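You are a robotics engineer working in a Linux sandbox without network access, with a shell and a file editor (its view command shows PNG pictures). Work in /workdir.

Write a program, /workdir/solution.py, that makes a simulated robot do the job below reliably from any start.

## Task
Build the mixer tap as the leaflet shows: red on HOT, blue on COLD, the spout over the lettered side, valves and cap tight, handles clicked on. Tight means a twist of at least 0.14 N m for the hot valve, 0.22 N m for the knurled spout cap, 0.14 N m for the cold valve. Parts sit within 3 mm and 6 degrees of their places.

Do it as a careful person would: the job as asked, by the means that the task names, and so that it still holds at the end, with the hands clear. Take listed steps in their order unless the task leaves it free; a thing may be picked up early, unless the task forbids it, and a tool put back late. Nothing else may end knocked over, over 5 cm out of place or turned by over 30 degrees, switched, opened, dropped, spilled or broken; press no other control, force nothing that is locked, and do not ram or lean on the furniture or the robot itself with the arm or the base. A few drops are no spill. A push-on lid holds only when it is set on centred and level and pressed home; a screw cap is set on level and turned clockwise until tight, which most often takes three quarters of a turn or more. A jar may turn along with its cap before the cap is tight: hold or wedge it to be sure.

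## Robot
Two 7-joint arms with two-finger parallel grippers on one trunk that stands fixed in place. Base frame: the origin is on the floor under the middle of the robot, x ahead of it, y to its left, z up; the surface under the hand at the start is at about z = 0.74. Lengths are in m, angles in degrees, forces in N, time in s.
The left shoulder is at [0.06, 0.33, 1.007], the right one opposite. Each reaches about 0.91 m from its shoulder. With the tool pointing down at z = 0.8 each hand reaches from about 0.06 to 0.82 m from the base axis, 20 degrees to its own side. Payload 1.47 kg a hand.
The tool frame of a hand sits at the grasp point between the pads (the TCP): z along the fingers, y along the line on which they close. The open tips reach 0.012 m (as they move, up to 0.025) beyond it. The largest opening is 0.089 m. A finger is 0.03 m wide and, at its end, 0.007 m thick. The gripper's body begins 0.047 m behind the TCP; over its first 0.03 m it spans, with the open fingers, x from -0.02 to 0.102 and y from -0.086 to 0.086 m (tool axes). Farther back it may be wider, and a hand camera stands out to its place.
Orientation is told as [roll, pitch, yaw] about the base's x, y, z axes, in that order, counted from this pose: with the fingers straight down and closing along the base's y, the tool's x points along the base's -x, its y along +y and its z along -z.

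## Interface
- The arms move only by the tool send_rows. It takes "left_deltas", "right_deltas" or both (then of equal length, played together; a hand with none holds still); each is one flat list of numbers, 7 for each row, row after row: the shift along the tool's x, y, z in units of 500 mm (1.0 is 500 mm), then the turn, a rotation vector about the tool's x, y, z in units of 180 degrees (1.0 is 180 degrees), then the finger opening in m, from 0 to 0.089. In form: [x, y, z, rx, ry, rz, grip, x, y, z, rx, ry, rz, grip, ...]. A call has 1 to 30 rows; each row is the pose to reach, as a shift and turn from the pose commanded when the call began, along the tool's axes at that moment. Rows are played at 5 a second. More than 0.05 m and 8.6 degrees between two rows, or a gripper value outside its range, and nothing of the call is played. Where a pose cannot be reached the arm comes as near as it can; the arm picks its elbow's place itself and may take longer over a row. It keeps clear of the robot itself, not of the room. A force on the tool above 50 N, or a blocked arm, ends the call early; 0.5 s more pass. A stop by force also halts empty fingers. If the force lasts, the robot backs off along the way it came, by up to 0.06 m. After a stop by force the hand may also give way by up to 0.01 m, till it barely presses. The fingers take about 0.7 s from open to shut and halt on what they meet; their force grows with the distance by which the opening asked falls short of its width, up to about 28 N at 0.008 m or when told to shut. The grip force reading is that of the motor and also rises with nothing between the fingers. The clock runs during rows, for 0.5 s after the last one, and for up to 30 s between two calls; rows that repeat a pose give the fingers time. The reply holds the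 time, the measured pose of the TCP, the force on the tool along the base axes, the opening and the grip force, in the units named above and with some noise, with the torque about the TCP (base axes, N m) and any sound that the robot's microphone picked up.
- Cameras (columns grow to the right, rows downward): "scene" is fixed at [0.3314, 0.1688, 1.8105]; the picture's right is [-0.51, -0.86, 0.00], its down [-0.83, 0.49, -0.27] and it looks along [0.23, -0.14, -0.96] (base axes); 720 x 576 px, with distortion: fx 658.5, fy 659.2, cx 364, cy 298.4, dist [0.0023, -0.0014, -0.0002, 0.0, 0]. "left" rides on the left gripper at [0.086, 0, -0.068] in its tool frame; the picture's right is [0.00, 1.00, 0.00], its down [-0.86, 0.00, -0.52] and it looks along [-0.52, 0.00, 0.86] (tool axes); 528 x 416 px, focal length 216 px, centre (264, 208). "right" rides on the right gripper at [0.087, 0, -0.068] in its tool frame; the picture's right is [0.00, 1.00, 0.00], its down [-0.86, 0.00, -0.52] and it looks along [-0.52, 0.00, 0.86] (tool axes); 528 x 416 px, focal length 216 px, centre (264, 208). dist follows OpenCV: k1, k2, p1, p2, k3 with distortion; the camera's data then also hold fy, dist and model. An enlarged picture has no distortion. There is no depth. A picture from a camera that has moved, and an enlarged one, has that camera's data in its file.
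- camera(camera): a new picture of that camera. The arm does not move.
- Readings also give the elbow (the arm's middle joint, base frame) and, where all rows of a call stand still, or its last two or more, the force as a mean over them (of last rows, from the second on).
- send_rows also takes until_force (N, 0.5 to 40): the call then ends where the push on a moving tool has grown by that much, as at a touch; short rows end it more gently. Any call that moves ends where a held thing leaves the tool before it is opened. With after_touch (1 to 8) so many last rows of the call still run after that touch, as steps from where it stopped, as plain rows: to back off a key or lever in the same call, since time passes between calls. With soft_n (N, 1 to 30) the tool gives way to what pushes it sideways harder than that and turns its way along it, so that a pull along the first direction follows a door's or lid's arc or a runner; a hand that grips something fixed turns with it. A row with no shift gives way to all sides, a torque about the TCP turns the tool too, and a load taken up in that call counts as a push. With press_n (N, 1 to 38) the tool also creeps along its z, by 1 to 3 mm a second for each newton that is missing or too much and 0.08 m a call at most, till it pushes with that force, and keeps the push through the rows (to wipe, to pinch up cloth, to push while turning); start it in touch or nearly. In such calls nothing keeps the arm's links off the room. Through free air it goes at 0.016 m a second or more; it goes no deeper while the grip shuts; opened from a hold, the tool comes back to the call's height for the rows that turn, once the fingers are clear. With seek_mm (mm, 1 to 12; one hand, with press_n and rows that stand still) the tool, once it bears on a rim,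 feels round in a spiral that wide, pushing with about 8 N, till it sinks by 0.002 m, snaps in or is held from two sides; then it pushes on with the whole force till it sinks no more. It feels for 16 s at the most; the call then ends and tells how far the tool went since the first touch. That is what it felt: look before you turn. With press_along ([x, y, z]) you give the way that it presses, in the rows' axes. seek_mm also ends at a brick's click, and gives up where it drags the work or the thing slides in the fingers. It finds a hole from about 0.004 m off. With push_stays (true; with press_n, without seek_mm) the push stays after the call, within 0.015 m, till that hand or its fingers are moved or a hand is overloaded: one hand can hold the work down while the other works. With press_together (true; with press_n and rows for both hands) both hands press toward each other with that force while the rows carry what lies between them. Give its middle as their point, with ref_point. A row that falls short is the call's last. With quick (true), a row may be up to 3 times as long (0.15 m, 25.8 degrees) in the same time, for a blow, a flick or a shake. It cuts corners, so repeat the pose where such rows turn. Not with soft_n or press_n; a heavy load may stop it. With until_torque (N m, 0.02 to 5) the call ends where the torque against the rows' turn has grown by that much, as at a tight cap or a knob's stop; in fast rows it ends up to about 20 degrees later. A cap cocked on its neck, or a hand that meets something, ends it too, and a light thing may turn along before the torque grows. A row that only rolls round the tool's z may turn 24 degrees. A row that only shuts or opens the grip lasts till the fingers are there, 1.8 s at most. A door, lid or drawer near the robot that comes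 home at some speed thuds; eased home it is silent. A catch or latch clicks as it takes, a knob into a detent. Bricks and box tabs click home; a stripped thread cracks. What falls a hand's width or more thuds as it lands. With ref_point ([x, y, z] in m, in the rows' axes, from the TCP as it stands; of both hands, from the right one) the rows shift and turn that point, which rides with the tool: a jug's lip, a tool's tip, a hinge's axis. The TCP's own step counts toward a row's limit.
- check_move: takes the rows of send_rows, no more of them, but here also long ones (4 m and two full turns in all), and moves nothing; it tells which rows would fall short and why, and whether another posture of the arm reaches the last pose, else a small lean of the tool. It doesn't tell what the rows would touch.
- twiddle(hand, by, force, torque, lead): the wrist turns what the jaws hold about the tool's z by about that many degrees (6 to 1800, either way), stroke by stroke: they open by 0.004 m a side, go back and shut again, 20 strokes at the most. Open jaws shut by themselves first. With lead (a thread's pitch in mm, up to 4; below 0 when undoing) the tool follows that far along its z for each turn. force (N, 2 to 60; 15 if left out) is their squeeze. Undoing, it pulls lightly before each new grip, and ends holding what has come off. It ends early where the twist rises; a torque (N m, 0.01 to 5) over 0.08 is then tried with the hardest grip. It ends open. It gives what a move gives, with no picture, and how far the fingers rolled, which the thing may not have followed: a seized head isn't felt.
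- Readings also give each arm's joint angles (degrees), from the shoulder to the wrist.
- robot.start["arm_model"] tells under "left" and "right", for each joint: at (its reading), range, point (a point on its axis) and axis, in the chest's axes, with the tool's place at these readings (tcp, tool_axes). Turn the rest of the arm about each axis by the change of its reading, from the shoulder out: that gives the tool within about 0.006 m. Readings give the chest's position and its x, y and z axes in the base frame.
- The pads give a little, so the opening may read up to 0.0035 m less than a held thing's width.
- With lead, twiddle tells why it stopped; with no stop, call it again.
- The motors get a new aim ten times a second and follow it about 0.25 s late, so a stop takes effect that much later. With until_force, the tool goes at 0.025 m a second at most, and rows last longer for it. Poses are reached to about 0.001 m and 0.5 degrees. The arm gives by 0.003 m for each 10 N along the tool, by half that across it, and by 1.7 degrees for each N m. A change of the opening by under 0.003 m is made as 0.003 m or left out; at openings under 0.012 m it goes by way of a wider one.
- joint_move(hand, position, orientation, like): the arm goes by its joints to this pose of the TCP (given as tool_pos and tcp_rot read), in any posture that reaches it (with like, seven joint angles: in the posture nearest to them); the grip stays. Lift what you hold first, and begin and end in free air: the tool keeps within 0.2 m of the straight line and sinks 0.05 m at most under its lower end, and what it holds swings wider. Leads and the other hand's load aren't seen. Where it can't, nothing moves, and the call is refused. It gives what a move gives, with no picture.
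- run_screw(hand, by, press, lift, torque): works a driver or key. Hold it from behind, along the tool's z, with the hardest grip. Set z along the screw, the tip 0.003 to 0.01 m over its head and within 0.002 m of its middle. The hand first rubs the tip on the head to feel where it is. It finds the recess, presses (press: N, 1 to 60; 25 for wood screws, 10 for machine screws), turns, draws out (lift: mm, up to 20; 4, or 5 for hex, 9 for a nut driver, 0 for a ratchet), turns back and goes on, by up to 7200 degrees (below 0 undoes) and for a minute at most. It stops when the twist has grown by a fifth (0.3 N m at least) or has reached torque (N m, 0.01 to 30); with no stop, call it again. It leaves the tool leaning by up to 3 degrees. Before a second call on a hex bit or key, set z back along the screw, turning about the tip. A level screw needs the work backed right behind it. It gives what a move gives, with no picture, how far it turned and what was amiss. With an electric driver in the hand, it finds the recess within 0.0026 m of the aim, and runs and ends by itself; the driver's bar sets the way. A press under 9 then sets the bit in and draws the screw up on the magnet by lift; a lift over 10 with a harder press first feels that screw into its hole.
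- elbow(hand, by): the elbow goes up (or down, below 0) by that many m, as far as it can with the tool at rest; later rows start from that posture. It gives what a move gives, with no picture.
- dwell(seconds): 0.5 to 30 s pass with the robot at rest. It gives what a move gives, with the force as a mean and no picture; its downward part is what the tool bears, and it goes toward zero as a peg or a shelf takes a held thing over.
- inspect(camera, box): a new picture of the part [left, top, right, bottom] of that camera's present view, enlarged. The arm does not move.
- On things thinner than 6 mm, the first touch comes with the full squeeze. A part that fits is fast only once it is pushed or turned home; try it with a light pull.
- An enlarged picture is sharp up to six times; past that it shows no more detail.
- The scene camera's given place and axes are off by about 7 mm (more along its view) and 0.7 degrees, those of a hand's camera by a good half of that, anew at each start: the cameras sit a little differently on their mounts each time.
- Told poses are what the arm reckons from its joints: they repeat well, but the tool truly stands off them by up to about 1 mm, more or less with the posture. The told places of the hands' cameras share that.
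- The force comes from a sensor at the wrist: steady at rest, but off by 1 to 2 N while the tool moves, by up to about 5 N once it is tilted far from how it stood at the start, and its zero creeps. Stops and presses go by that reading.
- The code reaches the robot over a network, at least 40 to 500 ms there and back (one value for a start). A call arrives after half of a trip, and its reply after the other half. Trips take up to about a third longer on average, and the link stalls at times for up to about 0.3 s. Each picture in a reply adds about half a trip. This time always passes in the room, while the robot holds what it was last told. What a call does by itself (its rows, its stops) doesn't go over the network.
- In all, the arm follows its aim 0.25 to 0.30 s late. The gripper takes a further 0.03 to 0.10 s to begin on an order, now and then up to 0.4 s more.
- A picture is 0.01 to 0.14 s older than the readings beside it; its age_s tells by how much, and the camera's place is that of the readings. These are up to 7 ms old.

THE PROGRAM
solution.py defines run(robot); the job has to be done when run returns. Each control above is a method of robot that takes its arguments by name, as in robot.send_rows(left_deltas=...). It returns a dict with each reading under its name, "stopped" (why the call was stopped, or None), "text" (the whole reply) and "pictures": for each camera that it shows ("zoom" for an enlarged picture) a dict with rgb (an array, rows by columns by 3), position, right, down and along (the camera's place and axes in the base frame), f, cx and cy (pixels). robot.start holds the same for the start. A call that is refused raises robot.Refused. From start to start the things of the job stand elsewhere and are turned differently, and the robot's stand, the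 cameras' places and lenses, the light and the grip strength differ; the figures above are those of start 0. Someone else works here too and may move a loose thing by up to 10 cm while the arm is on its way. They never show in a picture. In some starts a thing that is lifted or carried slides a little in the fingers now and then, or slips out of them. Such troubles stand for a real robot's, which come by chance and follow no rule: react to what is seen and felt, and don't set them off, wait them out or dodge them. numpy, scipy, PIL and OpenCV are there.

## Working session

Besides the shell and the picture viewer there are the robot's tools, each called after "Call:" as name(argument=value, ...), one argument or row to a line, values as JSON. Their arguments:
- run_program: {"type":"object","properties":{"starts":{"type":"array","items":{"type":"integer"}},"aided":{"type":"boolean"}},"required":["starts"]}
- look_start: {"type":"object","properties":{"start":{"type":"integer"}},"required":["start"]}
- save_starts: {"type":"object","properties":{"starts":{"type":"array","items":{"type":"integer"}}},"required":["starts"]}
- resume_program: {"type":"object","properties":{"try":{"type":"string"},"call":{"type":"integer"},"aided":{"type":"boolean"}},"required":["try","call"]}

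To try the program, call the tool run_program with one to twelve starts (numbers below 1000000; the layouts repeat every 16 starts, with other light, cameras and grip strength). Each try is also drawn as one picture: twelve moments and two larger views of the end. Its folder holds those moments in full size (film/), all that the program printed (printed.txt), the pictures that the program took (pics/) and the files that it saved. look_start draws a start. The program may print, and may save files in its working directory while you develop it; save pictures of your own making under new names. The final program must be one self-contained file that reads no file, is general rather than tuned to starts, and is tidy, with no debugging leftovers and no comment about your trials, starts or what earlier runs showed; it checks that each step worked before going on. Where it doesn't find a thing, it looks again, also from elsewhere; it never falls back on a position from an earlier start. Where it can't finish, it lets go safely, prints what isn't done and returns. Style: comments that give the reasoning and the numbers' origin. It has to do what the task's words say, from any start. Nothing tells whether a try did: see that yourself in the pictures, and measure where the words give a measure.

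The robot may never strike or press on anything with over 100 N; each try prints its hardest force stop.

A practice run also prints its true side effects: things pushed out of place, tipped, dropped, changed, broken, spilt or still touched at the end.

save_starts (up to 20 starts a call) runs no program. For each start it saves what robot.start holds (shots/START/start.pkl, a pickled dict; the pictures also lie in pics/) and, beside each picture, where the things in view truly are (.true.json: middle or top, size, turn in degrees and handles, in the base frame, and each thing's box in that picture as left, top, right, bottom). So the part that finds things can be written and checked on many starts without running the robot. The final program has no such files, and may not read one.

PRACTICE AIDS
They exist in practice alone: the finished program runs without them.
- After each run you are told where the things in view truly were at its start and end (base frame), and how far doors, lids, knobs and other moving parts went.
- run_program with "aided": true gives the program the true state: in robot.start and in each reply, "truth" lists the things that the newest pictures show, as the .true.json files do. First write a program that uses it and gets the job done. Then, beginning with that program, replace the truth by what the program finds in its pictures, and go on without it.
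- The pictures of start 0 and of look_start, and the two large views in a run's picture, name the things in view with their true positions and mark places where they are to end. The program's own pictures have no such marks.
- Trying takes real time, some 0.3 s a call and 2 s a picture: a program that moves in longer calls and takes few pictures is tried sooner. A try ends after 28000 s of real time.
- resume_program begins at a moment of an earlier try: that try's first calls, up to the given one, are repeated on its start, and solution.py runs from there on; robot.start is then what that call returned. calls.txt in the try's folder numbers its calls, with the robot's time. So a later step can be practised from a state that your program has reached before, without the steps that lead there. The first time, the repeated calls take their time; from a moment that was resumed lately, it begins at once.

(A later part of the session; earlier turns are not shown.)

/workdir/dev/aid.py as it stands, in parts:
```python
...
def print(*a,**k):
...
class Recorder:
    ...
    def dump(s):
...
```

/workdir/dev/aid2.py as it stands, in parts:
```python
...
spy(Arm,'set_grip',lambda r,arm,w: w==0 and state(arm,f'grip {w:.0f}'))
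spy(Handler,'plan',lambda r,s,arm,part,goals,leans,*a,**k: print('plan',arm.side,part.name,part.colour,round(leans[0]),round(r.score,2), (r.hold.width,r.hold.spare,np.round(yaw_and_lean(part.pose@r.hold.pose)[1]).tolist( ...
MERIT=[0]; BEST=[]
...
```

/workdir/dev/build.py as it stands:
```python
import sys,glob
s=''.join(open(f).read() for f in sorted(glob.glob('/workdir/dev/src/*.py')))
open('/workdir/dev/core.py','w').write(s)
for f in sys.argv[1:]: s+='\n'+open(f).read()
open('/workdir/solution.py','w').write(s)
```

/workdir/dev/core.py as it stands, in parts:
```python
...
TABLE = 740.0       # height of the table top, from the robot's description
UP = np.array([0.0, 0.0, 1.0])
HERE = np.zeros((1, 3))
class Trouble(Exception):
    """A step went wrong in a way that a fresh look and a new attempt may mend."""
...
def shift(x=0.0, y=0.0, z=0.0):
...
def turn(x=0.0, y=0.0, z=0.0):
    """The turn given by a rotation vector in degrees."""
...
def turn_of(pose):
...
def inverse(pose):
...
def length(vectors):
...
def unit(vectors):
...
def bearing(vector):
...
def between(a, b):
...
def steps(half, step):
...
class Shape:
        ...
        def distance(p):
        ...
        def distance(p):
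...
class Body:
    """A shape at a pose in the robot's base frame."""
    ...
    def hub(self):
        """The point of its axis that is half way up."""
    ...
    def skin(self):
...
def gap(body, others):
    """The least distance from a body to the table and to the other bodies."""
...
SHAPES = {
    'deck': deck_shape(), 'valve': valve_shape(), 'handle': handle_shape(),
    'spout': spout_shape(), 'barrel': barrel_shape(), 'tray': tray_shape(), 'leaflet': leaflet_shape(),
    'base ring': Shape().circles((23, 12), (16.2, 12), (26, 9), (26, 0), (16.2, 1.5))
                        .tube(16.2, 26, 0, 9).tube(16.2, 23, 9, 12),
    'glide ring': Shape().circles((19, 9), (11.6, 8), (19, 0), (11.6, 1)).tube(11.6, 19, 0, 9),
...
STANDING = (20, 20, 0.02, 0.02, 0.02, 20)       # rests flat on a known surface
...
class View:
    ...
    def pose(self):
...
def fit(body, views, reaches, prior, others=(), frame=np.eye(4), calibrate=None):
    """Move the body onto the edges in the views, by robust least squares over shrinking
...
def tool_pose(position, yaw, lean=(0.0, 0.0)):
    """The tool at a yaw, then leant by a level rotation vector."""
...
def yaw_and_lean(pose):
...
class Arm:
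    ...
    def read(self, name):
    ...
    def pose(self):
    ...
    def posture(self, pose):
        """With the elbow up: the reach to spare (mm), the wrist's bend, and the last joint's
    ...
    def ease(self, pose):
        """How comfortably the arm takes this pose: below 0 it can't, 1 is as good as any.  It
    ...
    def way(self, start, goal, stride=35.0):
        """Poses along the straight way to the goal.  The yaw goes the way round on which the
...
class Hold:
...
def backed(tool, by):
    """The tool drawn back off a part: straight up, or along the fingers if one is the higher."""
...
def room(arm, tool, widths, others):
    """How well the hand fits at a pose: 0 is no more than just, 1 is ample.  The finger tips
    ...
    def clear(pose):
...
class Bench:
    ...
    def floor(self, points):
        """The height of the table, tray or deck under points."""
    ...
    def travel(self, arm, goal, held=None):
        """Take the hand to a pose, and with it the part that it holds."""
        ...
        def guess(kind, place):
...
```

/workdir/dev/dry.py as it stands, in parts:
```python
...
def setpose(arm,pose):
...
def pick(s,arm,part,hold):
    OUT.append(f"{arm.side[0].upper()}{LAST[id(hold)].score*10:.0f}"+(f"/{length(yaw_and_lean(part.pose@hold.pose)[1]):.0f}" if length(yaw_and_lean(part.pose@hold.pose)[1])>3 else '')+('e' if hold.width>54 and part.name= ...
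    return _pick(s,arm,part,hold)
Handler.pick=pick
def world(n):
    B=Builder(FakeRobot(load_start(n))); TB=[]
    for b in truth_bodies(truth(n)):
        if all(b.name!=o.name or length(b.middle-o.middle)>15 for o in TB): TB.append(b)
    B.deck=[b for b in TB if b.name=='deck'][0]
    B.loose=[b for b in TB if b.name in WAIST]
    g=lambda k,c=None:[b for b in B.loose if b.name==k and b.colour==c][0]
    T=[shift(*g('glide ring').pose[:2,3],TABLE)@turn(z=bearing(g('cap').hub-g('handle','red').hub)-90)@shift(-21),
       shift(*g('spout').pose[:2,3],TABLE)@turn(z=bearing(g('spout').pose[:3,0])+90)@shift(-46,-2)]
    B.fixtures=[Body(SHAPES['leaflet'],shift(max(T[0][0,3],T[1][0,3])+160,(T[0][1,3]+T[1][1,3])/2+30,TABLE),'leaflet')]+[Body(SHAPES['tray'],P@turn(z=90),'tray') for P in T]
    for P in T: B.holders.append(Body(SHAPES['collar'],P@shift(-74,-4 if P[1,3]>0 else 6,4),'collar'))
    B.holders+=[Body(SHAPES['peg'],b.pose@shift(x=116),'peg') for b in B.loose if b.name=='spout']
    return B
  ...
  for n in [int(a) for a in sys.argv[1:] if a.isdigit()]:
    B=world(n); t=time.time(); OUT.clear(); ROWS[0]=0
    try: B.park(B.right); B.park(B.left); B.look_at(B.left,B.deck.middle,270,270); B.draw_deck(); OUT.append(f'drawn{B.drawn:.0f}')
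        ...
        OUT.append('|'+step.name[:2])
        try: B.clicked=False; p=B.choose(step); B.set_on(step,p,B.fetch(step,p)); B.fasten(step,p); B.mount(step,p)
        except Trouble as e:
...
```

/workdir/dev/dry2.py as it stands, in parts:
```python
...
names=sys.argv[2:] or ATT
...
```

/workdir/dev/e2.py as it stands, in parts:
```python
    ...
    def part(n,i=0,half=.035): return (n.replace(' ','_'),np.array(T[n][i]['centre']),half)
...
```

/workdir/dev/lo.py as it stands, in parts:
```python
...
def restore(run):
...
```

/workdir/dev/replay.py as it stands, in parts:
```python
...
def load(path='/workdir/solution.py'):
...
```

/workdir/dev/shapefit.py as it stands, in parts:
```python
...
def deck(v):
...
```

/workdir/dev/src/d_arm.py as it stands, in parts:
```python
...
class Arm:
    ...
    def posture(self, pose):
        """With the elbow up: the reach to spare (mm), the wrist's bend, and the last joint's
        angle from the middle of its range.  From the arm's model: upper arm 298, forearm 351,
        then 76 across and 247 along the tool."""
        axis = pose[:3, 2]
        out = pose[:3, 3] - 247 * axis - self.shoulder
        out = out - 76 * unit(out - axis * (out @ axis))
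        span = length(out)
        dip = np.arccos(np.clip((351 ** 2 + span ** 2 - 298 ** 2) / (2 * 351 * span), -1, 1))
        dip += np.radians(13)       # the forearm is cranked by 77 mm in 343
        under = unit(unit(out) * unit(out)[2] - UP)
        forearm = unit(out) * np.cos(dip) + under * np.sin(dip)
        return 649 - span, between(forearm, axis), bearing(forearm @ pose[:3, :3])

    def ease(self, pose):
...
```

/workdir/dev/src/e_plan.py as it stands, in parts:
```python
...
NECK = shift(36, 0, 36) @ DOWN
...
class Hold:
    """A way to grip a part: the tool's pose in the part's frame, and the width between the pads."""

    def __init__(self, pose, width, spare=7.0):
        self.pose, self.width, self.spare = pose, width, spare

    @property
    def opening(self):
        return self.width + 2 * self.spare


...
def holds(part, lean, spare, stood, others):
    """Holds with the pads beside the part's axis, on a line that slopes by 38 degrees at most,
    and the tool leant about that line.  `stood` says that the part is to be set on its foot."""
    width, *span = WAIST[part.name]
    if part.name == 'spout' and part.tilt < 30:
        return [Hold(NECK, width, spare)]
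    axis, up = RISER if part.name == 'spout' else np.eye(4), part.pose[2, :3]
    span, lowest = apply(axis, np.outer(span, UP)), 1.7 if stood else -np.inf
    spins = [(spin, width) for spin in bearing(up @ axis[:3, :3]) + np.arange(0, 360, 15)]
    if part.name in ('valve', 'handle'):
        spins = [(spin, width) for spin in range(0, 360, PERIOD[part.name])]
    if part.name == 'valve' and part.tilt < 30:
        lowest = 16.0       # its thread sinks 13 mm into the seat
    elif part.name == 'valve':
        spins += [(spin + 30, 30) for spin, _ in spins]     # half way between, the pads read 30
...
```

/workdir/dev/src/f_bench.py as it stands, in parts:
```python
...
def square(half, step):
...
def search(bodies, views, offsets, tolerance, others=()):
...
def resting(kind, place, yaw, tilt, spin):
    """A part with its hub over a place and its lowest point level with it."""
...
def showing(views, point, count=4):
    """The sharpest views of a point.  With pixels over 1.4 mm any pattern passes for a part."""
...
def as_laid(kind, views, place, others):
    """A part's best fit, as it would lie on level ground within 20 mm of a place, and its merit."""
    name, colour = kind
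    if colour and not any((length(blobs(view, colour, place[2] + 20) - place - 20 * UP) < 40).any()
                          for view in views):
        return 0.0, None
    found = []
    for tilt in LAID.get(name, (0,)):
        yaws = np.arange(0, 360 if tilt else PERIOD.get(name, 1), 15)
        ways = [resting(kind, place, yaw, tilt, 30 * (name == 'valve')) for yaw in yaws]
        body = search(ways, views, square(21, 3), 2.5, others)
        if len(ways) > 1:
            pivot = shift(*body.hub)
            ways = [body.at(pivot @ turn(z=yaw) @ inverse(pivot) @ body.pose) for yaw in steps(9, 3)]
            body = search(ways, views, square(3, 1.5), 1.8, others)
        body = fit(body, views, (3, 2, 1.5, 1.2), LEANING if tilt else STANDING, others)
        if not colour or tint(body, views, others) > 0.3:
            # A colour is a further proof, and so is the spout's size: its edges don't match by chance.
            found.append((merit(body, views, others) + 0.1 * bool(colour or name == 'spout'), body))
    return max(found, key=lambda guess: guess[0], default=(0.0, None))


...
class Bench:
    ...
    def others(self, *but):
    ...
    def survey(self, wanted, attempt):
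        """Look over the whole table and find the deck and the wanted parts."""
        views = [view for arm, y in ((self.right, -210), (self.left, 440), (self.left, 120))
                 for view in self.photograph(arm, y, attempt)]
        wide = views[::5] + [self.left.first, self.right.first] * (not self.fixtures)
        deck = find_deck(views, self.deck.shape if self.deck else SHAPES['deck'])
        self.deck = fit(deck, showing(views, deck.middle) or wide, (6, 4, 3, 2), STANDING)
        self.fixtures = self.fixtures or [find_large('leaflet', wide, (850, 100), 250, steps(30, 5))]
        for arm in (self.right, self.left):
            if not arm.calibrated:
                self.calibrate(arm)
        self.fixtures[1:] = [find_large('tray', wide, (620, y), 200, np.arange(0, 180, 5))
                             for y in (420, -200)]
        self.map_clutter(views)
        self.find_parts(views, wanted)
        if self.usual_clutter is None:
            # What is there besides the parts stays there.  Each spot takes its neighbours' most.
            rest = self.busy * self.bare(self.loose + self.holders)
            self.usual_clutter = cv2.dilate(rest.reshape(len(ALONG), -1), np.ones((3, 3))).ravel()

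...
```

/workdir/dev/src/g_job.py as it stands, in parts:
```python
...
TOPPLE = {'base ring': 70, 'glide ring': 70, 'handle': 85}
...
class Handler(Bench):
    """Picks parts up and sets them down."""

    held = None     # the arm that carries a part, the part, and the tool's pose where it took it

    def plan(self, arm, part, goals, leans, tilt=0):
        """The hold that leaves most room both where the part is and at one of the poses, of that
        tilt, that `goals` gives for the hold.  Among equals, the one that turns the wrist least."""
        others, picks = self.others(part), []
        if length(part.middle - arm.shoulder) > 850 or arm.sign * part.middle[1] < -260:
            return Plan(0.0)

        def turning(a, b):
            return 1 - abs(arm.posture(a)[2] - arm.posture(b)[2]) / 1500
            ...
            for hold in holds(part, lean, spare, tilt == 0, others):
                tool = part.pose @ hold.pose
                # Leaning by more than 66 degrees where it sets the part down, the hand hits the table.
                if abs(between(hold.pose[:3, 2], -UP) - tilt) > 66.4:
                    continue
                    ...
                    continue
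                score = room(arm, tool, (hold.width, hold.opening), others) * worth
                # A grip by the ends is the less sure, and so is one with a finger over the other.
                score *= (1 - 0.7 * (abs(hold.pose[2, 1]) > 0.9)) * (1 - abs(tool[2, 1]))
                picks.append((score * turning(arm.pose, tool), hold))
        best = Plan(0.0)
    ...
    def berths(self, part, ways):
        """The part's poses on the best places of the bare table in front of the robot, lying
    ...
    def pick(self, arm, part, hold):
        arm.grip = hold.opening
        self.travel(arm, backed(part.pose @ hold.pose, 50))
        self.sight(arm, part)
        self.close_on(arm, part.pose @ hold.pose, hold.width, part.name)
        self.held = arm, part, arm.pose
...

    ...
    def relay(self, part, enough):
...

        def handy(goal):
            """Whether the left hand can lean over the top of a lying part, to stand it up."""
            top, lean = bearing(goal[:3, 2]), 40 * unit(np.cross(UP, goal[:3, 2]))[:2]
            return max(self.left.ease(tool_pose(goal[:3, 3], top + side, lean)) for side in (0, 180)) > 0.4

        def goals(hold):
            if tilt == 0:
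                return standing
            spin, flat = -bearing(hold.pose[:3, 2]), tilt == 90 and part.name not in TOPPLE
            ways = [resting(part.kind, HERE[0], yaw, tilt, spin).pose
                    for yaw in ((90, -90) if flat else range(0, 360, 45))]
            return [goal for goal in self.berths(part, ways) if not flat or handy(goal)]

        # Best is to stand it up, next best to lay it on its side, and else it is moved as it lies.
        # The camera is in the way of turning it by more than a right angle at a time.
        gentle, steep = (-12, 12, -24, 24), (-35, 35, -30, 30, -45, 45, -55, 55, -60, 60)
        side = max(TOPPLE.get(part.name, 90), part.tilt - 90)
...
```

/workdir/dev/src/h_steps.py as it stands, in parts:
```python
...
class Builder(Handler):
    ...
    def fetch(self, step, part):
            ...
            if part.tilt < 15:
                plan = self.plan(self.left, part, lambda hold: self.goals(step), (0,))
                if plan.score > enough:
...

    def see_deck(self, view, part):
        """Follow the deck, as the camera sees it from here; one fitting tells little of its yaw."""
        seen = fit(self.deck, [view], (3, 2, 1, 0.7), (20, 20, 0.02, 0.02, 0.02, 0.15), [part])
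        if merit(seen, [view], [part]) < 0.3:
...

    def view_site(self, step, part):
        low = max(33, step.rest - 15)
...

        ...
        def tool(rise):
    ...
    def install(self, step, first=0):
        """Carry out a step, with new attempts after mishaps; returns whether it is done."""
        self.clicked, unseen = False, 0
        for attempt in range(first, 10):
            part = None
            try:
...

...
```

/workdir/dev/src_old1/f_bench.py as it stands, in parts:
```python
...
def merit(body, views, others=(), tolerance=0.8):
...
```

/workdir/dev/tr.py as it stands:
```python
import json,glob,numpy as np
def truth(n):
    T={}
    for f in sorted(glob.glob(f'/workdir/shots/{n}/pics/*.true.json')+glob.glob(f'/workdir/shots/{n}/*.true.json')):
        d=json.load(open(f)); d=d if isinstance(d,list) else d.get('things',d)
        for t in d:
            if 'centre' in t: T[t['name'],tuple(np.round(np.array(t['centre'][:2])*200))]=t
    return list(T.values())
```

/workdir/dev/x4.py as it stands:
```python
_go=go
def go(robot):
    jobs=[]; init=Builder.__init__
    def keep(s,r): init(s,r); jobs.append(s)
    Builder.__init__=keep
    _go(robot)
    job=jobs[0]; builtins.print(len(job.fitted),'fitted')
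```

View /workdir/pics/a.png

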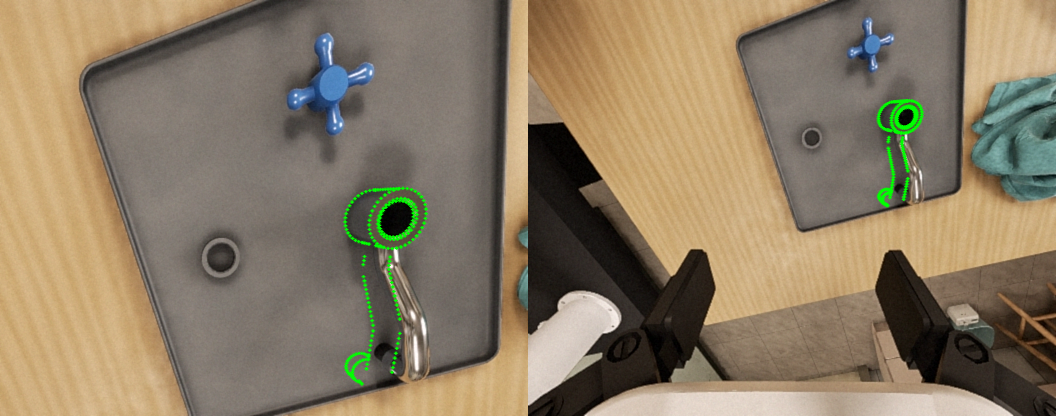

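```bash
cd /workdir/dev; python3 - <<'EOF'
p='src/f_bench.py'; s=open(p).read()
s=s.replace("for yaw in steps(9, 3)]\n            body = search(ways","for yaw in steps(18, 3)]\n            body = search(ways")
s=s.replace('''        self.deck = fit(deck, showing(views, deck.middle) or wide, (6, 4, 3, 2), STANDING)
''','''        near = showing(views, deck.middle) or wide
        # Unless it has moved, it is known better from before than these far views tell.
        self.deck = max(filter(None, (fit(deck, near, (6, 4, 3, 2), STANDING), self.deck)),
                        key=lambda deck: merit(deck, near))
''')
open(p,'w').write(s)
p='src/h_steps.py'; s=open(p).read()
old=s[s.index("        seen = fit(self.deck, [view], (3, 2, 1, 0.7)"):s.index("    def view_site")]
new='''        for doubt, sure in ((0, 0.4), (9, 0.3)):
            seen = search([self.deck], [view], square(doubt, 1.5), 1.5, [part])
            seen = fit(seen, [view], (3, 2, 1, 0.7), (20, 20, 0.02, 0.02, 0.02, 0.15), [part])
            if merit(seen, [view], [part]) > sure:
                self.deck.pose = seen.pose
                return
        raise Trouble('the deck is not where it was')

'''
s=s.replace(old,new)
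open(p,'w').write(s)
p='src/g_job.py'; s=open(p).read()
old=s[s.index("        def handy(goal):"):s.index("        # Best is to stand it up")]
new='''        def handy(goal):
            """Whether the left hand has room to lean over the top of a lying part, to stand it up."""
            top, lean = bearing(goal[:3, 2]), 40 * unit(np.cross(UP, goal[:3, 2]))[:2]
            tools = (tool_pose(part.at(goal).hub + 8 * UP, top + side, lean) @ shift(z=-15) for side in (0, 180))
            return any(room(self.left, tool, (44,), self.others(part)) > 0.4 for tool in tools)

        def goals(hold):
            if tilt == 0:
                return standing
            spin, flat = -bearing(hold.pose[:3, 2]), tilt == 90 and part.name not in TOPPLE
            ways = [resting(part.kind, HERE[0], yaw, tilt, spin).pose
                    for yaw in ((90, -90) if flat else range(0, 360, 45))]
            return [goal for goal in self.berths(part, ways)
                    if length(part.at(goal).hub - part.hub) > 30 and (not flat or handy(goal))]

'''
s=s.replace(old,new)
open(p,'w').write(s)
EOF
cd ..; python3 dev/build.py; cd dev; cat > t19.py <<'EOF'
from dry import *
import dry,lo
B0,N,at=lo.restore('020_start83'); 
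EOF
grep -n "" dry2.py | head -40; cat off.py | head -30; grep -h see_deck ../runs/0{16,17,20}*/log.txt | awk '{print $NF}' | sort | uniq -c | head -12 | tr '\n' ' '
```

```text
1:# dry2.py seed : fetch of parts that lie in odd ways
2:from dry import *
3:rng=np.random.default_rng(int(sys.argv[1]))
4:ATT={'base ring':[(180,0),(35,0),(165,0),(90,0)],'glide ring':[(20,0),(90,0),(0,0)],'shroud':[(180,0),(90,0),(0,0),(15,0)],'cap':[(180,0),(150,0),(90,0),(0,0)],
5:     'handle':[(56,45),(56,45),(165,45),(165,45),(180,0)],'valve':[(90,30),(77,30),(0,0),(103,30)],'spout':[(90,90),(90,270),(80,90),(100,270),(11.3,0)]}
6:names=sys.argv[2:] or ATT
7:for name in names:
8:  for tilt,spin in ATT[name]:
9:    res=[]
10:    for rep in range(5):
11:        n=int(rng.integers(16)); B=world(n); step=[s for s in STEPS if s.name==name][-1]
12:        for s in STEPS[:STEPS.index(step)]:
13:            p=B.choose(s); p.pose=B.site(s.fitting,s.home)@turn(z=-90); B.mount(s,p)
14:        part=B.choose(step); B.loose.remove(part)
15:        while 1:
16:            pl=np.array([rng.uniform(330,720),rng.uniform(-250,500),0.]); pl[2]=B.floor(pl)+.2
17:            b=resting(step.kind,pl,rng.uniform(0,360),tilt,spin)
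18:            if gap(b,B.others())>-.1: break
19:        B.loose.append(b); OUT.clear(); t=time.time()
20:        try: B.park(B.right); B.park(B.left); B.left.send([B.left.pose]); OUT.clear(); B.set_on(step,b,B.fetch(step,b)); ok=''
21:        except Trouble as e: ok=f'<{str(e)[:22]} n{n} {pl.round().astype(int).tolist()}>'
22:        res.append(' '.join(OUT)+ok+(f' {time.time()-t:.0f}s' if time.time()-t>8 else ''))
23:    print(name,tilt,spin,' | '.join(res),flush=True)
import sys,pickle,time
sys.path.insert(0,'/workdir/dev')
from core import *
from mont import mont
class FakeRobot:
    def __init__(s,start): s.start=start
def load_start(n): return pickle.load(open(f'/workdir/shots/{n}/start.pkl','rb'))
def mkview(arm,pic,width=89):
    pose=camera_pose(pic)@inverse(arm.mount)
    arm.reply=dict(arm.reply)
    arm.reply[arm.side+'_tool_pos']=pose[:3,3]/1000
    arm.reply[arm.side+'_tcp_rot']=Rotation.from_matrix((pose@DOWN)[:3,:3]).as_euler('xyz',degrees=True)
    arm.reply[arm.side+'_gripper_width']=width/1000
    return View(pic,arm)
def draw(view,bodies,others=(),scale=1):
    im=cv2.resize(view.rgb,None,fx=scale,fy=scale,interpolation=cv2.INTER_CUBIC) if scale!=1 else view.rgb.copy()
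    im=np.ascontiguousarray(im)
    for b in bodies:
        p,t=view.edges(b,[o for o in others if o is not b])
        if not len(p): continue
        sh=view.shows(p)
        for (u,v),s in zip((view.project(p)[0]+.5)*scale-.5,sh):
            if abs(u)<3000 and abs(v)<3000: cv2.circle(im,(int(round(u*16)),int(round(v*16))),18,(0,255,0) if s else (255,0,255),-1,cv2.LINE_AA,4)
    return im
def fmt(P): return 't'+str(np.round(P[:3,3],2))+' r'+str(np.round(turn_of(P),2))
      1 0.41       1 0.43       3 0.46       3 0.47       2 0.48       4 0.49       4 0.51      10 0.52       4 0.53       6 0.54      10 0.55       7 0.56 
```

```bash
cd /workdir/dev; rm t19.py; python3 - <<'EOF'
p='src/h_steps.py'; s=open(p).read()
old=s[s.index("        for doubt, sure in ((0, 0.4), (9, 0.3)):"):s.index("    def view_site")]
new='''        best = 0.3, None
        for doubt in (0, 9):        # mm; the wider search is for a deck that has been nudged
            seen = search([self.deck], [view], square(doubt, 1.5), 1.5, [part])
            seen = fit(seen, [view], (3, 2, 1, 0.7), (20, 20, 0.02, 0.02, 0.02, 0.15), [part])
            best = max(best, (merit(seen, [view], [part]), seen), key=lambda guess: guess[0])
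            if best[0] > 0.4:
                break
        if not best[1]:
            raise Trouble('the deck is not where it was')
        self.deck.pose = best[1].pose

'''
s=s.replace(old,new)
open(p,'w').write(s)
EOF
cd ..; python3 dev/build.py; cd dev; (timeout 570 python3 dry2.py 1 valve shroud cap > /tmp/a.txt 2>&1 & timeout 570 python3 dry2.py 2 spout handle 'base ring' 'glide ring' > /tmp/b.txt 2>&1; wait); cat /tmp/a.txt /tmp/b.txt | cut -c1-420
```

```text
valve 90 30 R5/45 L8 | R3e L3/35 L10 | R5/24 L8 | L10/15 R4/30 L7 | R9 L3/35 L10
valve 77 30 L2/31n L10 | L3/31n L10 | L6/35 L10 | R7/45 L8 | L10/15 L5/45 L10
valve 0 0 R10 L9 | L6 | L7 | R10 L7 | L10
valve 103 30 L10/15 R6/35 L8 | R4/60 L8 | L9/15 R5/35 L9 | L6/15 R6/35 L8 | R10/15 R6/30 L8
shroud 180 0 L4/35 x L6/56 L7 19s | L10/24 x L3/55 x L7/56 L10 37s | R6/55 x L4/56 L10 21s | L9/60 x L6/56 L10 26s | L10/24 x L3/55 x L7/56 L10 35s
shroud 90 0 R8/35 L8 | L4/35n L10 | R5/56 L7 | R3/28 L7 | R5/35 L8
shroud 0 0 L8 | R9 L7 | L5 | L5 | L10
shroud 15 0 L8/7 | L9/4 | L6 | L10 | L10
cap 180 0 L3/60 x L4/35 L10 23s | L6/60 x L3/35 L10 33s | L7/45 x L3/35 L10 17s | L4/60 x L4/35 L10 20s | L7/60 x L4/35 L10 17s
cap 150 0 L3/14 x L5/24 L10 | L5/15 x L4/35 L10 15s | L5/15 x L4/35 L10 | L2/15 x L3/30 L10 13s | R9/30 x L4/35 L10 23s
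cap 90 0 L4/35 L10 | L3/35 L10 | L5/35 L10 | R7/35 L8 | L10 x L4/35 L10
cap 0 0 L3 !ease-0.16 | R10 L10 | L10/24 L7 | L4/12 L10 | L10
spout 90 90 L7/28 L6/11 | L7/38 L8/11 | L9 x L7/38 L6/11 | R7/38 L7/11 | L6/33 L5/11 !ease-0.10
spout 90 270 L5/41 L7/11 | R7/38 L9/11 | R7/33 L6/11 | L3/38 x R7/38 L9/11 11s | R7/38 L6/11
spout 80 90 R9/45 L4/11 | L6/35 L8/11 | x L5/30 L5/11 13s | L9/30 L9/11 | R9/45 L4/11
spout 100 270 L3/45n<no free way for the le n15 [644, 368, 744]> | R10/15 x L7/33 L7/11 | L3/38n x R9/45 L6/11 | L5/41 L8/11 | L5/41 L4/11
spout 11.3 0 L4/11 | <no way to grip the spo n3 [618, 480, 744]> | x x x x<the spout cannot be ta n3 [594, 120, 740]> | L1/11 L10/11 | x x<no way to grip the spo n4 [356, 372, 740]>
handle 56 45 L10/45 x R10/45 L9 | L9/35 L10 | L9/45 L10 | R10/35 L8 | R10/45 L8
handle 56 45 R9/35 L10 | L5/12 L9 | L9/45 L10 | L8/45 L10 | L5 L9
handle 165 45 R5/15 x R9/24 L8 | R6/15 x L8/45 L10 | R5/15 x R10/24 L9 | L2/15n x L9/30 L10 | R5/61n<no free way for the ri n9 [468, 234, 773]> 17s
handle 165 45 R4/15 x R9/24 L9 | L2/15 x L9/30 L10 | L3/15 x L9/30 L10 | L4/36n x L9/30 L10 | R2/15 x R9/30 L7
handle 180 0 L4/35 x L9/30 L5 | L4/35 x L9/30 L10 | R6/45 x R9/45 L10 | L9/55 x L9/24 L10 10s | L6/45 x R10/45 L9
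base ring 180 0 L7/55 x L2/60 L9 19s | R5/24 x R5/35 x R10 x L7 56s | R6/55 x L10/15 x L9 9s | R3/55 x R2/60 L7 24s | L3/35 x R10/15 x L7
base ring 35 0 L5/24 L10 | L8/55 L10 | L9/24 L8 | L5/61 L10 | L8/46 L6
base ring 165 0 L8/45 x L9 21s | L4/35 x L10 | L3/35 x L10 | L4/45 x L10 12s | L4/35 x L10
base ring 90 0 R10/15 x L9 | L10/15 x L10 | L10/15 x L10 | L10/15 x L9 | R10/15 x L5
glide ring 20 0 L10 L10 | L7/5 L10 | L10 L10 | R10 L6 | L9/5 L10
glide ring 90 0 L7/21 x L10 | L9 x L10 | L5/21 x L10 | R10 x L10 | R9 x L10
glide ring 0 0 R7 L7 | L8 | L8 | L10 | L4
```

```bash
cd /workdir/dev; python3 - <<'EOF'
p='src/e_plan.py'; s=open(p).read()
s=s.replace('''    """A way to grip a part: the tool's pose in the part's frame, and the width between the pads."""

    def __init__(self, pose, width, spare=7.0):
        self.pose, self.width, self.spare = pose, width, spare

    @property
    def opening(self):
        return self.width + 2 * self.spare
''','''    """A way to grip a part: the tool's pose in the part's frame, the width between the pads,
    and the opening with which they come down.  A makeshift hold will do to move the part."""

    def __init__(self, pose, width, spare, makeshift=False):
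        self.pose, self.width, self.opening = pose, width, width + 2 * spare
        self.makeshift = makeshift or abs(pose[2, 1]) > 0.9     # or the pads are on its ends
''')
s=s.replace('''        return [Hold(NECK, width, spare)]
''','''        return [Hold(NECK @ turn(y=lean) @ turn(z=side), width, spare, side > 0) for side in (0, 180)]
''')
open(p,'w').write(s)
p='src/g_job.py'; s=open(p).read()
s=s.replace('''                # A grip by the ends is the less sure, and so is one with a finger over the other.
                score *= (1 - 0.7 * (abs(hold.pose[2, 1]) > 0.9)) * (1 - abs(tool[2, 1]))
''','''                # A makeshift hold is the less sure, and so is one with a finger over the other.
                score *= (0.3 if hold.makeshift else 1) * (1 - abs(tool[2, 1]))
''')
open(p,'w').write(s)
p='src/h_steps.py'; s=open(p).read()
s=s.replace('''lambda hold: self.goals(step), (0,))''','''lambda hold: [] if hold.makeshift else self.goals(step), (0,))''')
open(p,'w').write(s)
p='dry.py'; s=open(p).read()
s=s.replace("hold.spare<5 else '')","hold.opening-hold.width<10 else '')+'m'*bool(hold.makeshift)")
open(p,'w').write(s)
p='aid2.py'; s=open(p).read()
s=s.replace("r.hold.spare,","r.hold.opening,bool(r.hold.makeshift),")
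open(p,'w').write(s)
p='dry2.py'; s=open(p).read()
s=s.replace("names=sys.argv[2:] or ATT","""names=sys.argv[2:] or ATT
import os
if os.environ.get('ATT'): ATT[names[0]]=eval(os.environ['ATT'])
_route=core.route
def route(arm,goal,others,held=None):
    try: return _route(arm,goal,others,held)
    except Trouble:
        pickle.dump((arm.side,arm.pose,goal,arm.width,arm.grip,[(b.name,b.pose) for b in others],held and (held.name,held.pose)),open(f'/tmp/route{int(time.time())}.pkl','wb')); raise
core.route=route""")
open(p,'w').write(s)
EOF
grep -n "\.spare" src/*.py; cd ..; python3 dev/build.py; cd dev; (ATT='[(11.3,0)]*6' timeout 570 python3 dry2.py 1 spout > /tmp/a.txt 2>&1 & ATT='[(100,270),(80,90),(90,90),(90,270),(100,270),(80,90)]' timeout 570 python3 dry2.py 2 spout > /tmp/b.txt 2>&1; wait); cat /tmp/a.txt /tmp/b.txt | cut -c1-420; ls /tmp/route*
```

```text
spout 11.3 0 R6/13 L6/11 | x x x x<the spout cannot be ta n8 [490, 162, 740]> | L9/11 | x L2 L8/11 | x R5 L6/11
spout 11.3 0 R4/11 L5/11 | L10/13 L4/11 | L5/11 | L6/11 | L2/11n
spout 11.3 0 L9/11 | L4/11 | L8/11 | L2/11 | L1/35 L9/11
spout 11.3 0 L8/11 | L7/13 L5/11 | L2/11 | L9/11 | L5/11
spout 11.3 0 L9/11 | R5/11 L6/11 | L9/11 | L9/11 | R8/11 L5/11
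spout 11.3 0 L6/11 | L10/13 L7/11 | x L6/11 | L4/11 | x L8/11
spout 100 270 L5/47 L5/11 | L5/38 L7/11 | R7/47 L4/11 | R5/41 L7/11 | L7/15 x L7/33 L6/11
spout 80 90 R9/35 L4/11 | R8/45 L6/11 | R9/45 L4/11 | R9/30 L8/11 | R8/45 L4/11
spout 90 90 L7/28 L5/11 | R7/38 L7/11 | R7/38 L5/11 | R7/38 L7/11 | R7/55 L6/11
spout 90 270 L7/38 L7/11 | L7/28 L8/11 | L9/15 x R7/38 L6/11 | L5/15 x L7/33 L6/11 | R7/47 L6/11
spout 100 270 R5/41 L5/11 | L5/41 L8/11 | L5/41 L4/11 | L5/38 L8/11 | L9/15 x L7/38 L6/11
spout 80 90 L7/30<no free way for the le n15 [434, -55, 740]> | L9/35 L8/11 | L10/45 L8/11 | L7/19 L5/11 | R10/35 L9/11
/tmp/route1798562486.pkl
```

```bash
cd /workdir/dev; cat > t19.py <<'EOF'
from dry import *
import glob
for f in glob.glob('/tmp/route*.pkl'):
    side,start,goal,w,g,O,held=pickle.load(open(f,'rb')); B=world(15); arm=getattr(B,side); setpose(arm,start)
    print(side,start[:3,3].round(),np.round(yaw_and_lean(start)[0]),yaw_and_lean(start)[1].round(),'->',goal[:3,3].round(),np.round(yaw_and_lean(goal)[0]),yaw_and_lean(goal)[1].round(),round(arm.ease(start),2),round(arm.ease(goal),2))
    out=unit((start[:3,3]+goal[:3,3]-2*arm.shoulder)*(1,1,0))
    for rise in (0,50,130):
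      for det in (0,1):
        level=min(start[2,3],goal[2,3])+rise; C=[shift(z=np.clip(level-p[2,3],0,220))@p for p in (start,goal)]
        if det: C.insert(1,tool_pose(np.r_[(arm.shoulder+470*out)[:2],level],bearing(out)+180))
        P=[p for a,b in zip(C,C[1:]) for p in arm.way(a,b,15)]; E=[arm.ease(p) for p in P]; k=np.argmin(E)
        H=Body(SHAPES[held[0]],held[1]); G=[gap(H.at(p@inverse(start)@H.pose),[]) for p in P]
        print(rise,det,round(min(E),2),k,len(P),np.round(arm.posture(P[k])),round(min(G)))
EOF
python3 t19.py
```

```text
left [ 395. -102.  798.] -161.0 [ 10. -28.] -> [372. -65. 795.] 13.0 [-53. -39.] 1.0 1.0
0 0 -0.56 4 25 [ 261.   27. -180.] -38
0 1 -0.67 21 45 [329.   2.  45.] -39
50 0 -0.56 5 25 [ 271.   27. -180.] 11
50 1 -0.68 24 45 [345.   1.  34.] 11
130 0 -0.52 7 25 [ 280.   28. -178.] 91
130 1 -0.66 29 45 [361.   2.  32.] 91
```

```bash
cd /workdir/dev; python3 - <<'EOF'
p='src/g_job.py'; s=open(p).read()
s=s.replace('''    held = None     # the arm that carries a part, the part, and the tool's pose where it took it
''','''    held = None     # the arm that carries a part, the part, and the tool's pose where it took it
    tried = ()      # the tool poses at which the present step's part has been gripped
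''')
s=s.replace('''                score *= (0.3 if hold.makeshift else 1) * (1 - abs(tool[2, 1]))
''','''                score *= (0.3 if hold.makeshift else 1) * (1 - abs(tool[2, 1]))
                # One that has twice led nowhere makes way for others.
                uses = sum(length((tool - old)[:3, 3]) < 15 and length(turn_of(inverse(old) @ tool)) < 25
                           for old in self.tried)
                score *= 0.3 ** max(uses - 1, 0)
''')
s=s.replace('''        arm.grip = hold.opening
        self.travel(arm, backed(part.pose @ hold.pose, 50))
''','''        arm.grip = hold.opening
        self.tried += (part.pose @ hold.pose,)
        self.travel(arm, backed(part.pose @ hold.pose, 50))
''')
open(p,'w').write(s)
p='src/h_steps.py'; s=open(p).read()
s=s.replace("        self.clicked, unseen = False, 0\n","        self.clicked, self.tried, unseen = False, (), 0\n")
open(p,'w').write(s)
s=open('dry.py').read()
s=s.replace("try: B.clicked=False;","try: B.clicked=False; B.tried=();")
s=s.replace("    B=world(n); t=time.time(); OUT.clear()","""    B=world(n%16)
    if n>15:
        rng=np.random.default_rng(n)
        for k in range(3000):
            d=B.deck.at(shift(rng.uniform(570,740),rng.uniform(70,260),TABLE+.1)@turn(z=rng.uniform(0,360)))
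            if gap(d.at(shift(z=6)@d.pose),B.others(B.deck))>2: B.deck=d; break
        for v in [b for b in B.loose if b.name=='valve']:
            for k in range(3000):
                pl=np.r_[v.hub[:2]+rng.uniform(-70,70,2),0]; pl[2]=B.floor(pl)+.2; b=resting(v.kind,pl,rng.uniform(0,360),90,30)
                if pl[0]>330 and gap(b,B.others(v))>0 and min(o.distance(b.skin()).min() for o in B.loose+[B.deck] if o is not v)>8: v.pose=b.pose; break
        print('deck',B.deck.pose[:2,3].round(),round(bearing(B.deck.pose[:3,0])),end=' ')
    t=time.time(); OUT.clear()""")
open('dry.py','w').write(s)
EOF
tail -5 dry.py; cd ..; python3 dev/build.py; cd dev; (timeout 570 python3 dry.py $(seq 16 55) > /tmp/a.txt 2>&1 & timeout 570 python3 dry.py $(seq 56 95) > /tmp/b.txt 2>&1; wait); cat /tmp/a.txt /tmp/b.txt | wc -l; cat /tmp/a.txt /tmp/b.txt | grep -E "<|Error| x |[LR][01] " | cut -c1-330
```

```text
            OUT.append(f'<{e}>'); B.held=None
            parts=[p for p in B.loose if (p.name,p.colour)==(step.name,step.colour)]
            if parts: p=max(parts,key=lambda p:p.middle[1]); p.pose=B.site(step.fitting,step.home)@turn(z=-90); B.mount(step,p)
            B.left.grip=OPEN; B.left.send([shift(z=100)@B.left.pose])
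    print(n,f'{time.time()-t:.0f}s {ROWS[0]/5:.0f}s',' '.join(OUT),flush=True)
80
deck [580. 129.] -101 19 9s 337s drawn0 |ba L8 |ba L10 |va L10/15 R3/35 <no free way for the right arm> |va R5/30 L7 |sh L10 |sh R8 L6 |ha L10 |ha L10 |gl L10 |sp R9 L5/11 |ca L10
deck [654. 115.] 24 26 9s 323s !ease-0.49 drawn0 |ba L8 |ba L8 |va L3/35 <no free way for the left arm> |va L8/55 L7 |sh L10 |sh R10 L7 |ha L10 |ha R10 L5 |gl L10 |sp R5 L6/11 |ca L10
deck [628. 104.] -173 28 10s 339s !ease-0.19 drawn0 |ba L6 |ba L10 |va L10/15 R3/35 <no free way for the right arm> |va L3/35 L10 |sh L6 |sh R9 L6 |ha L3 |ha L7 |gl L10 |sp R5 L6/11 |ca L10
deck [655. 172.] 49 39 9s 347s drawn0 |ba L10 |ba L10 |va L10/15 R2/35 <no free way for the right arm> |va R9/35 L8 |sh L4 |sh R10 L7 |ha L10 |ha L3 |gl L10 |sp R10 L9/11 |ca L10
deck [726. 141.] -79 62 16s 408s !ease-0.52 drawn42 |ba L10 |ba R10 L2 |va L4/35 !ease-0.10 L10 |va R6/35 L1 |sh L8 !ease-0.13 |sh R10 L2 <no free way for the left arm> |ha <no way to grip the handle> |ha R9 R10 R10 L10 <the handle cannot be taken from above> |gl L10 |sp R7 L6/11 |ca L9
deck [676. 160.] -54 66 11s 340s drawn30 |ba L10 |ba L8 |va L2/45 <no free way for the left arm> |va R10/15 L5/45 L7 |sh L10 |sh L3 |ha L10 |ha L5 |gl L10 |sp R5 L6/11 |ca L10
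deck [667.  80.] 105 72 9s 357s !ease-0.21 drawn15 |ba L8 |ba L10 |va L4/45 <no free way for the left arm> |va L3/35 L10 |sh L7 |sh R9 L10 |ha L5 |ha R10 L8 |gl L10 |sp R9 L4/11 |ca L10
deck [686. 247.] -89 75 8s 332s !ease-0.16 drawn0 |ba L10 |ba L10 |va L9 R4/35 <no free way for the right arm> |va R8/35 L8 |sh L4 |sh R10 L8 |ha L9 |ha L3 |gl L10 |sp R10 L6/11 |ca L10
deck [710.  98.] -145 78 15s 455s !ease-0.52 drawn42 |ba L10 L1 <no free way for the left arm> |ba R10 L8 |va L5/35 L10 L10 L0 <no free way for the left arm> |va R4/24 L10 |sh L4 |sh R10 L10 |ha L10 L10 L10 L9 <the handle cannot be taken from above> |ha R9 L10 |gl L10 |sp R7 L5/11 |ca L10
deck [608. 128.] -17 82 8s 313s drawn0 |ba L10 |ba L10 |va L5/45 !ease-0.34 <no free way for the left arm> |va R4/60 !ease-0.20 L8 |sh L10 |sh L3 |ha L10 |ha L6 |gl L10 |sp R5 L6/11 |ca L10
deck [696. 133.] -163 84 13s 436s drawn42 |ba L3 |ba L10 |va L5/35 L2 |va R4/24 L9 |sh L5 |sh R10 L10 |ha L10 L1 <no free way for the left arm> |ha R9/12 L9 |gl L8 |sp R5/12 L4/11 |ca L10/12 L10
deck [718.  97.] 170 94 13s 531s !ease-0.52 drawn42 |ba L10 L10 L10 L10 <the base ring cannot be taken from above> |ba R10 L8 |va L5/35 R10 R10 L10 <the valve cannot be taken from above> |va L5/35 L10 |sh L8 L10 L10 L10 <the shroud cannot be taken from above> |sh R10 L10 |ha L10 L10 L10 L9 <the handle cannot be taken from above>
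```

```bash
cd /workdir/dev; rm -f /tmp/route*; cat >> dry.py <<'EOF'
EOF
python3 - <<'EOF'
s=open('dry.py').read()
s=s.replace("def world(n):","""_route=core.route; RN=[0]
def route(arm,goal,others,held=None):
    try: return _route(arm,goal,others,held)
    except Trouble:
        RN[0]+=1; pickle.dump((arm.side,arm.pose,goal,arm.width,arm.grip,[(b.name,b.pose) for b in others],held and (held.name,held.pose)),open(f'/tmp/route{int(time.time())}_{RN[0]}.pkl','wb')); raise
core.route=route
def world(n):""",1)
open('dry.py','w').write(s)
s=open('dry2.py').read()
s=s[:s.index("_route=core.route")]+s[s.index("core.route=route")+len("core.route=route\n"):]
open('dry2.py','w').write(s)
EOF
(python3 dry.py 19 26 28 39 > /tmp/a.txt & python3 dry.py 66 72 75 82 > /tmp/b.txt; wait); sed -i 's/for rise in (0,50,130)/for rise in (50,)/' t19.py; sed -i 's/round(arm.ease(goal),2))/round(arm.ease(goal),2),np.round(arm.posture(start)),np.round(arm.posture(goal)))/' t19.py; python3 t19.py; python3 - <<'EOF'
from dry import *
print([ (world(n).deck.pose[:2,3].round().tolist(),round(bearing(world(n).deck.pose[:3,0]))) for n in range(16)])
EOF
```

```text
left [709. 100. 845.] -99.0 [0. 0.] -> [593. 537. 824.] 11.0 [  8. -44.] 0.68 0.67 [ 30.  69. 100.] [298.  28.   8.]
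[([596.0, 82.0], -5), ([634.0, 200.0], -83), ([615.0, 229.0], -15), ([633.0, 215.0], 177), ([688.0, 168.0], 151), ([624.0, 162.0], -178), ([692.0, 200.0], -107), ([597.0, 205.0], 53), ([553.0, 89.0], 17), ([581.0, 195.0], -38), ([635.0, 104.0], 8), ([656.0, 234.0], -158), ([609.0, 167.0], -175), ([594.0, 152.0], -95), ([655.0, 56.0], -165), ([577.0, 58.0], 4)]Traceback (most recent call last):
  File "/workdir/dev/t19.py", line 12, in <module>
    H=Body(SHAPES[held[0]],held[1]); G=[gap(H.at(p@inverse(start)@H.pose),[]) for p in P]
                  ~~~~^^^
TypeError: 'NoneType' object is not subscriptable
```

```bash
cd /workdir/dev; sed -i 's/        H=Body(SHAPES\[held\[0\]\],held\[1\]); G=.*/        OO=[Body(SHAPES[a],b,a) for a,b in O]; G=[gap(Body(arm.shape(max(w,g)),p),OO) for p in P]/' t19.py; sed -i 's/print(side,start/print(side,bool(held),start/' t19.py;  python3 t19.py
```

```text
left False [709. 100. 845.] -99.0 [0. 0.] -> [593. 537. 824.] 11.0 [  8. -44.] 0.68 0.67 [ 30.  69. 100.] [298.  28.   8.]
50 0 -0.71 22 31 [ 276.    1. -114.] 1
50 1 -0.58 37 46 [307.   3.  43.] 7
left True [530. 463. 792.] 3.0 [  2. -45.] -> [ 398. -109.  789.] -141.0 [ 28. -35.] 0.79 0.59 [370.  41.   2.] [136.  67. 139.]
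50 0 -0.57 30 40 [268.  53. 180.] 30
50 1 -0.68 11 48 [367.   1. 149.] 17
right False [ 510. -520. 1000.] 157.0 [0. 0.] -> [406.  45. 821.] 51.0 [ 27. -22.] 1.0 0.07 [172.  69.  -0.] [340.  16.  -6.]
50 0 -0.47 37 40 [351.   6. -45.] 30
50 1 -0.51 39 42 [340.   5. -58.] 30
right False [ 510. -520. 1000.] 157.0 [0. 0.] -> [406.  45. 821.] 51.0 [ 27. -22.] 1.0 0.07 [172.  69.  -0.] [340.  16.  -6.]
50 0 -0.47 37 40 [351.   6. -46.] 30
50 1 -0.51 39 42 [340.   5. -58.] 30
left False [618. 169. 845.] 60.0 [0. 0.] -> [544. 443. 824.] 3.0 [  2. -45.] 1.0 0.78 [ 137.   52. -104.] [371.  35.   4.]
50 0 -0.7 27 41 [330.   1.  88.] 30
50 1 -0.57 33 42 [353.   4.  21.] 30
left False [728. 164. 845.] -111.0 [0. 0.] -> [539. 465. 825.] 17.0 [ 10. -33.] 0.71 0.08 [31. 68. 83.] [354.  17.  -2.]
50 0 -0.57 28 32 [332.   4. -58.] 30
50 1 -0.63 36 39 [347.   2. -42.] 30
right False [ 510. -520. 1000.] 157.0 [0. 0.] -> [406.  45. 821.] 51.0 [ 27. -22.] 1.0 0.07 [172.  69.  -0.] [340.  16.  -6.]
50 0 -0.47 37 40 [351.   6. -45.] 30
50 1 -0.51 39 42 [340.   5. -58.] 30
right False [ 510. -520. 1000.] 157.0 [0. 0.] -> [406.  -4. 821.] 47.0 [ 25. -24.] 1.0 0.21 [172.  69.  -0.] [376.  19.  -4.]
50 0 -0.46 33 37 [385.   6. -62.] 30
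50 1 -0.5 37 40 [372.   5. -44.] 30
```

```bash
cd /workdir/dev; cp /dev/null /tmp/x; python3 - <<'EOF'
p='src/d_arm.py'; s=open(p).read()
s=s.replace('''        return 649 - span, between(forearm, axis), bearing(forearm @ pose[:3, :3])
''','''        # A tool that points higher than the forearm is reached only by way of a straight wrist.
        over = max(between(axis, under * np.cos(dip) - unit(out) * np.sin(dip)) - 90, 0)
        return 649 - span, between(forearm, axis) - 2 * over, bearing(forearm @ pose[:3, :3])
''')
open(p,'w').write(s)
EOF
cd ..; python3 dev/build.py; cd dev; (timeout 570 python3 dry.py $(seq 0 47) > /tmp/a.txt 2>&1 & timeout 570 python3 dry.py $(seq 48 95) > /tmp/b.txt 2>&1; wait); cat /tmp/a.txt /tmp/b.txt | wc -l; head -16 /tmp/a.txt | grep -oE "^[0-9]+|\|va[^|]*" | tr '\n' ' '; echo; cat /tmp/a.txt /tmp/b.txt | grep -E "<|Error| x |[LR][01] " | cut -c1-230
```

```text
96
0 |va L8 L5/45 L10  |va R3/15em L4/47 L10  1 |va L10/15 R9/35 L8  |va L4/35 L10  2 |va L5/15n L4/35 L10  |va R10 L4/35 L10  3 |va L10/15 L3/35 L10  |va R2/31n L10  4 |va L5/35 L7  |va R3/15em L7/47 L10  5 |va L6 L4/35 L10  |va L8/45 L10  6 |va L3n L3/35 L10  |va R8/35 L8  7 |va L9/15 R7/35 L7  |va L4/35 L10  8 |va L6n L3/45 L7  |va R5/15n L4/45 L10  9 |va L2em L4/45 L10  |va R2/24n L9  10 |va L3/15em L6/56 L10  |va L4/24 L6  11 |va L5/60 L7  |va R5/35 L9  12 |va L3/45 L10  |va R4/30 L7  13 |va L3/15em R7/38 L8  |va R3/31n L8  14 |va L5/24 L6  |va L5/24 L10  15 |va L3/35 L10  |va R3/15em L4/33 L10  
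deck [726. 141.] -79 62 16s 426s !ease-0.52 drawn42 |ba L10 |ba R10 L2 |va L10/15 !ease-0.10 L5/35 L10 |va R6/35 L1 |sh L8 !ease-0.13 |sh R10 L2 <no free way for the left arm> |ha <no way to grip the handle> |ha R9 R10 R10 L10 <th
deck [710.  98.] -145 78 16s 455s !ease-0.52 drawn42 |ba L10 L1 <no free way for the left arm> |ba R10 L8 |va L5/35 L10 L10 L0 <no free way for the left arm> |va R4/24 L10 |sh L4 |sh R10 L10 |ha L10 L10 L10 L9 <the handle cannot b
deck [696. 133.] -163 84 13s 436s drawn42 |ba L3 |ba L10 |va L5/35 L2 |va R4/24 L9 |sh L5 |sh R10 L10 |ha L10 L1 <no free way for the left arm> |ha R9/12 L9 |gl L8 |sp R5/12 L4/11 |ca L10/12 L10
deck [718.  97.] 170 94 13s 531s !ease-0.52 drawn42 |ba L10 L10 L10 L10 <the base ring cannot be taken from above> |ba R10 L8 |va L5/35 R10 R10 L10 <the valve cannot be taken from above> |va L5/35 L10 |sh L8 L10 L10 L10 <the shrou
```

```bash
cd /workdir; python3 dev/build.py dev/aid.py dev/aid2.py dev/x4.py
```

```text
(no output)
```

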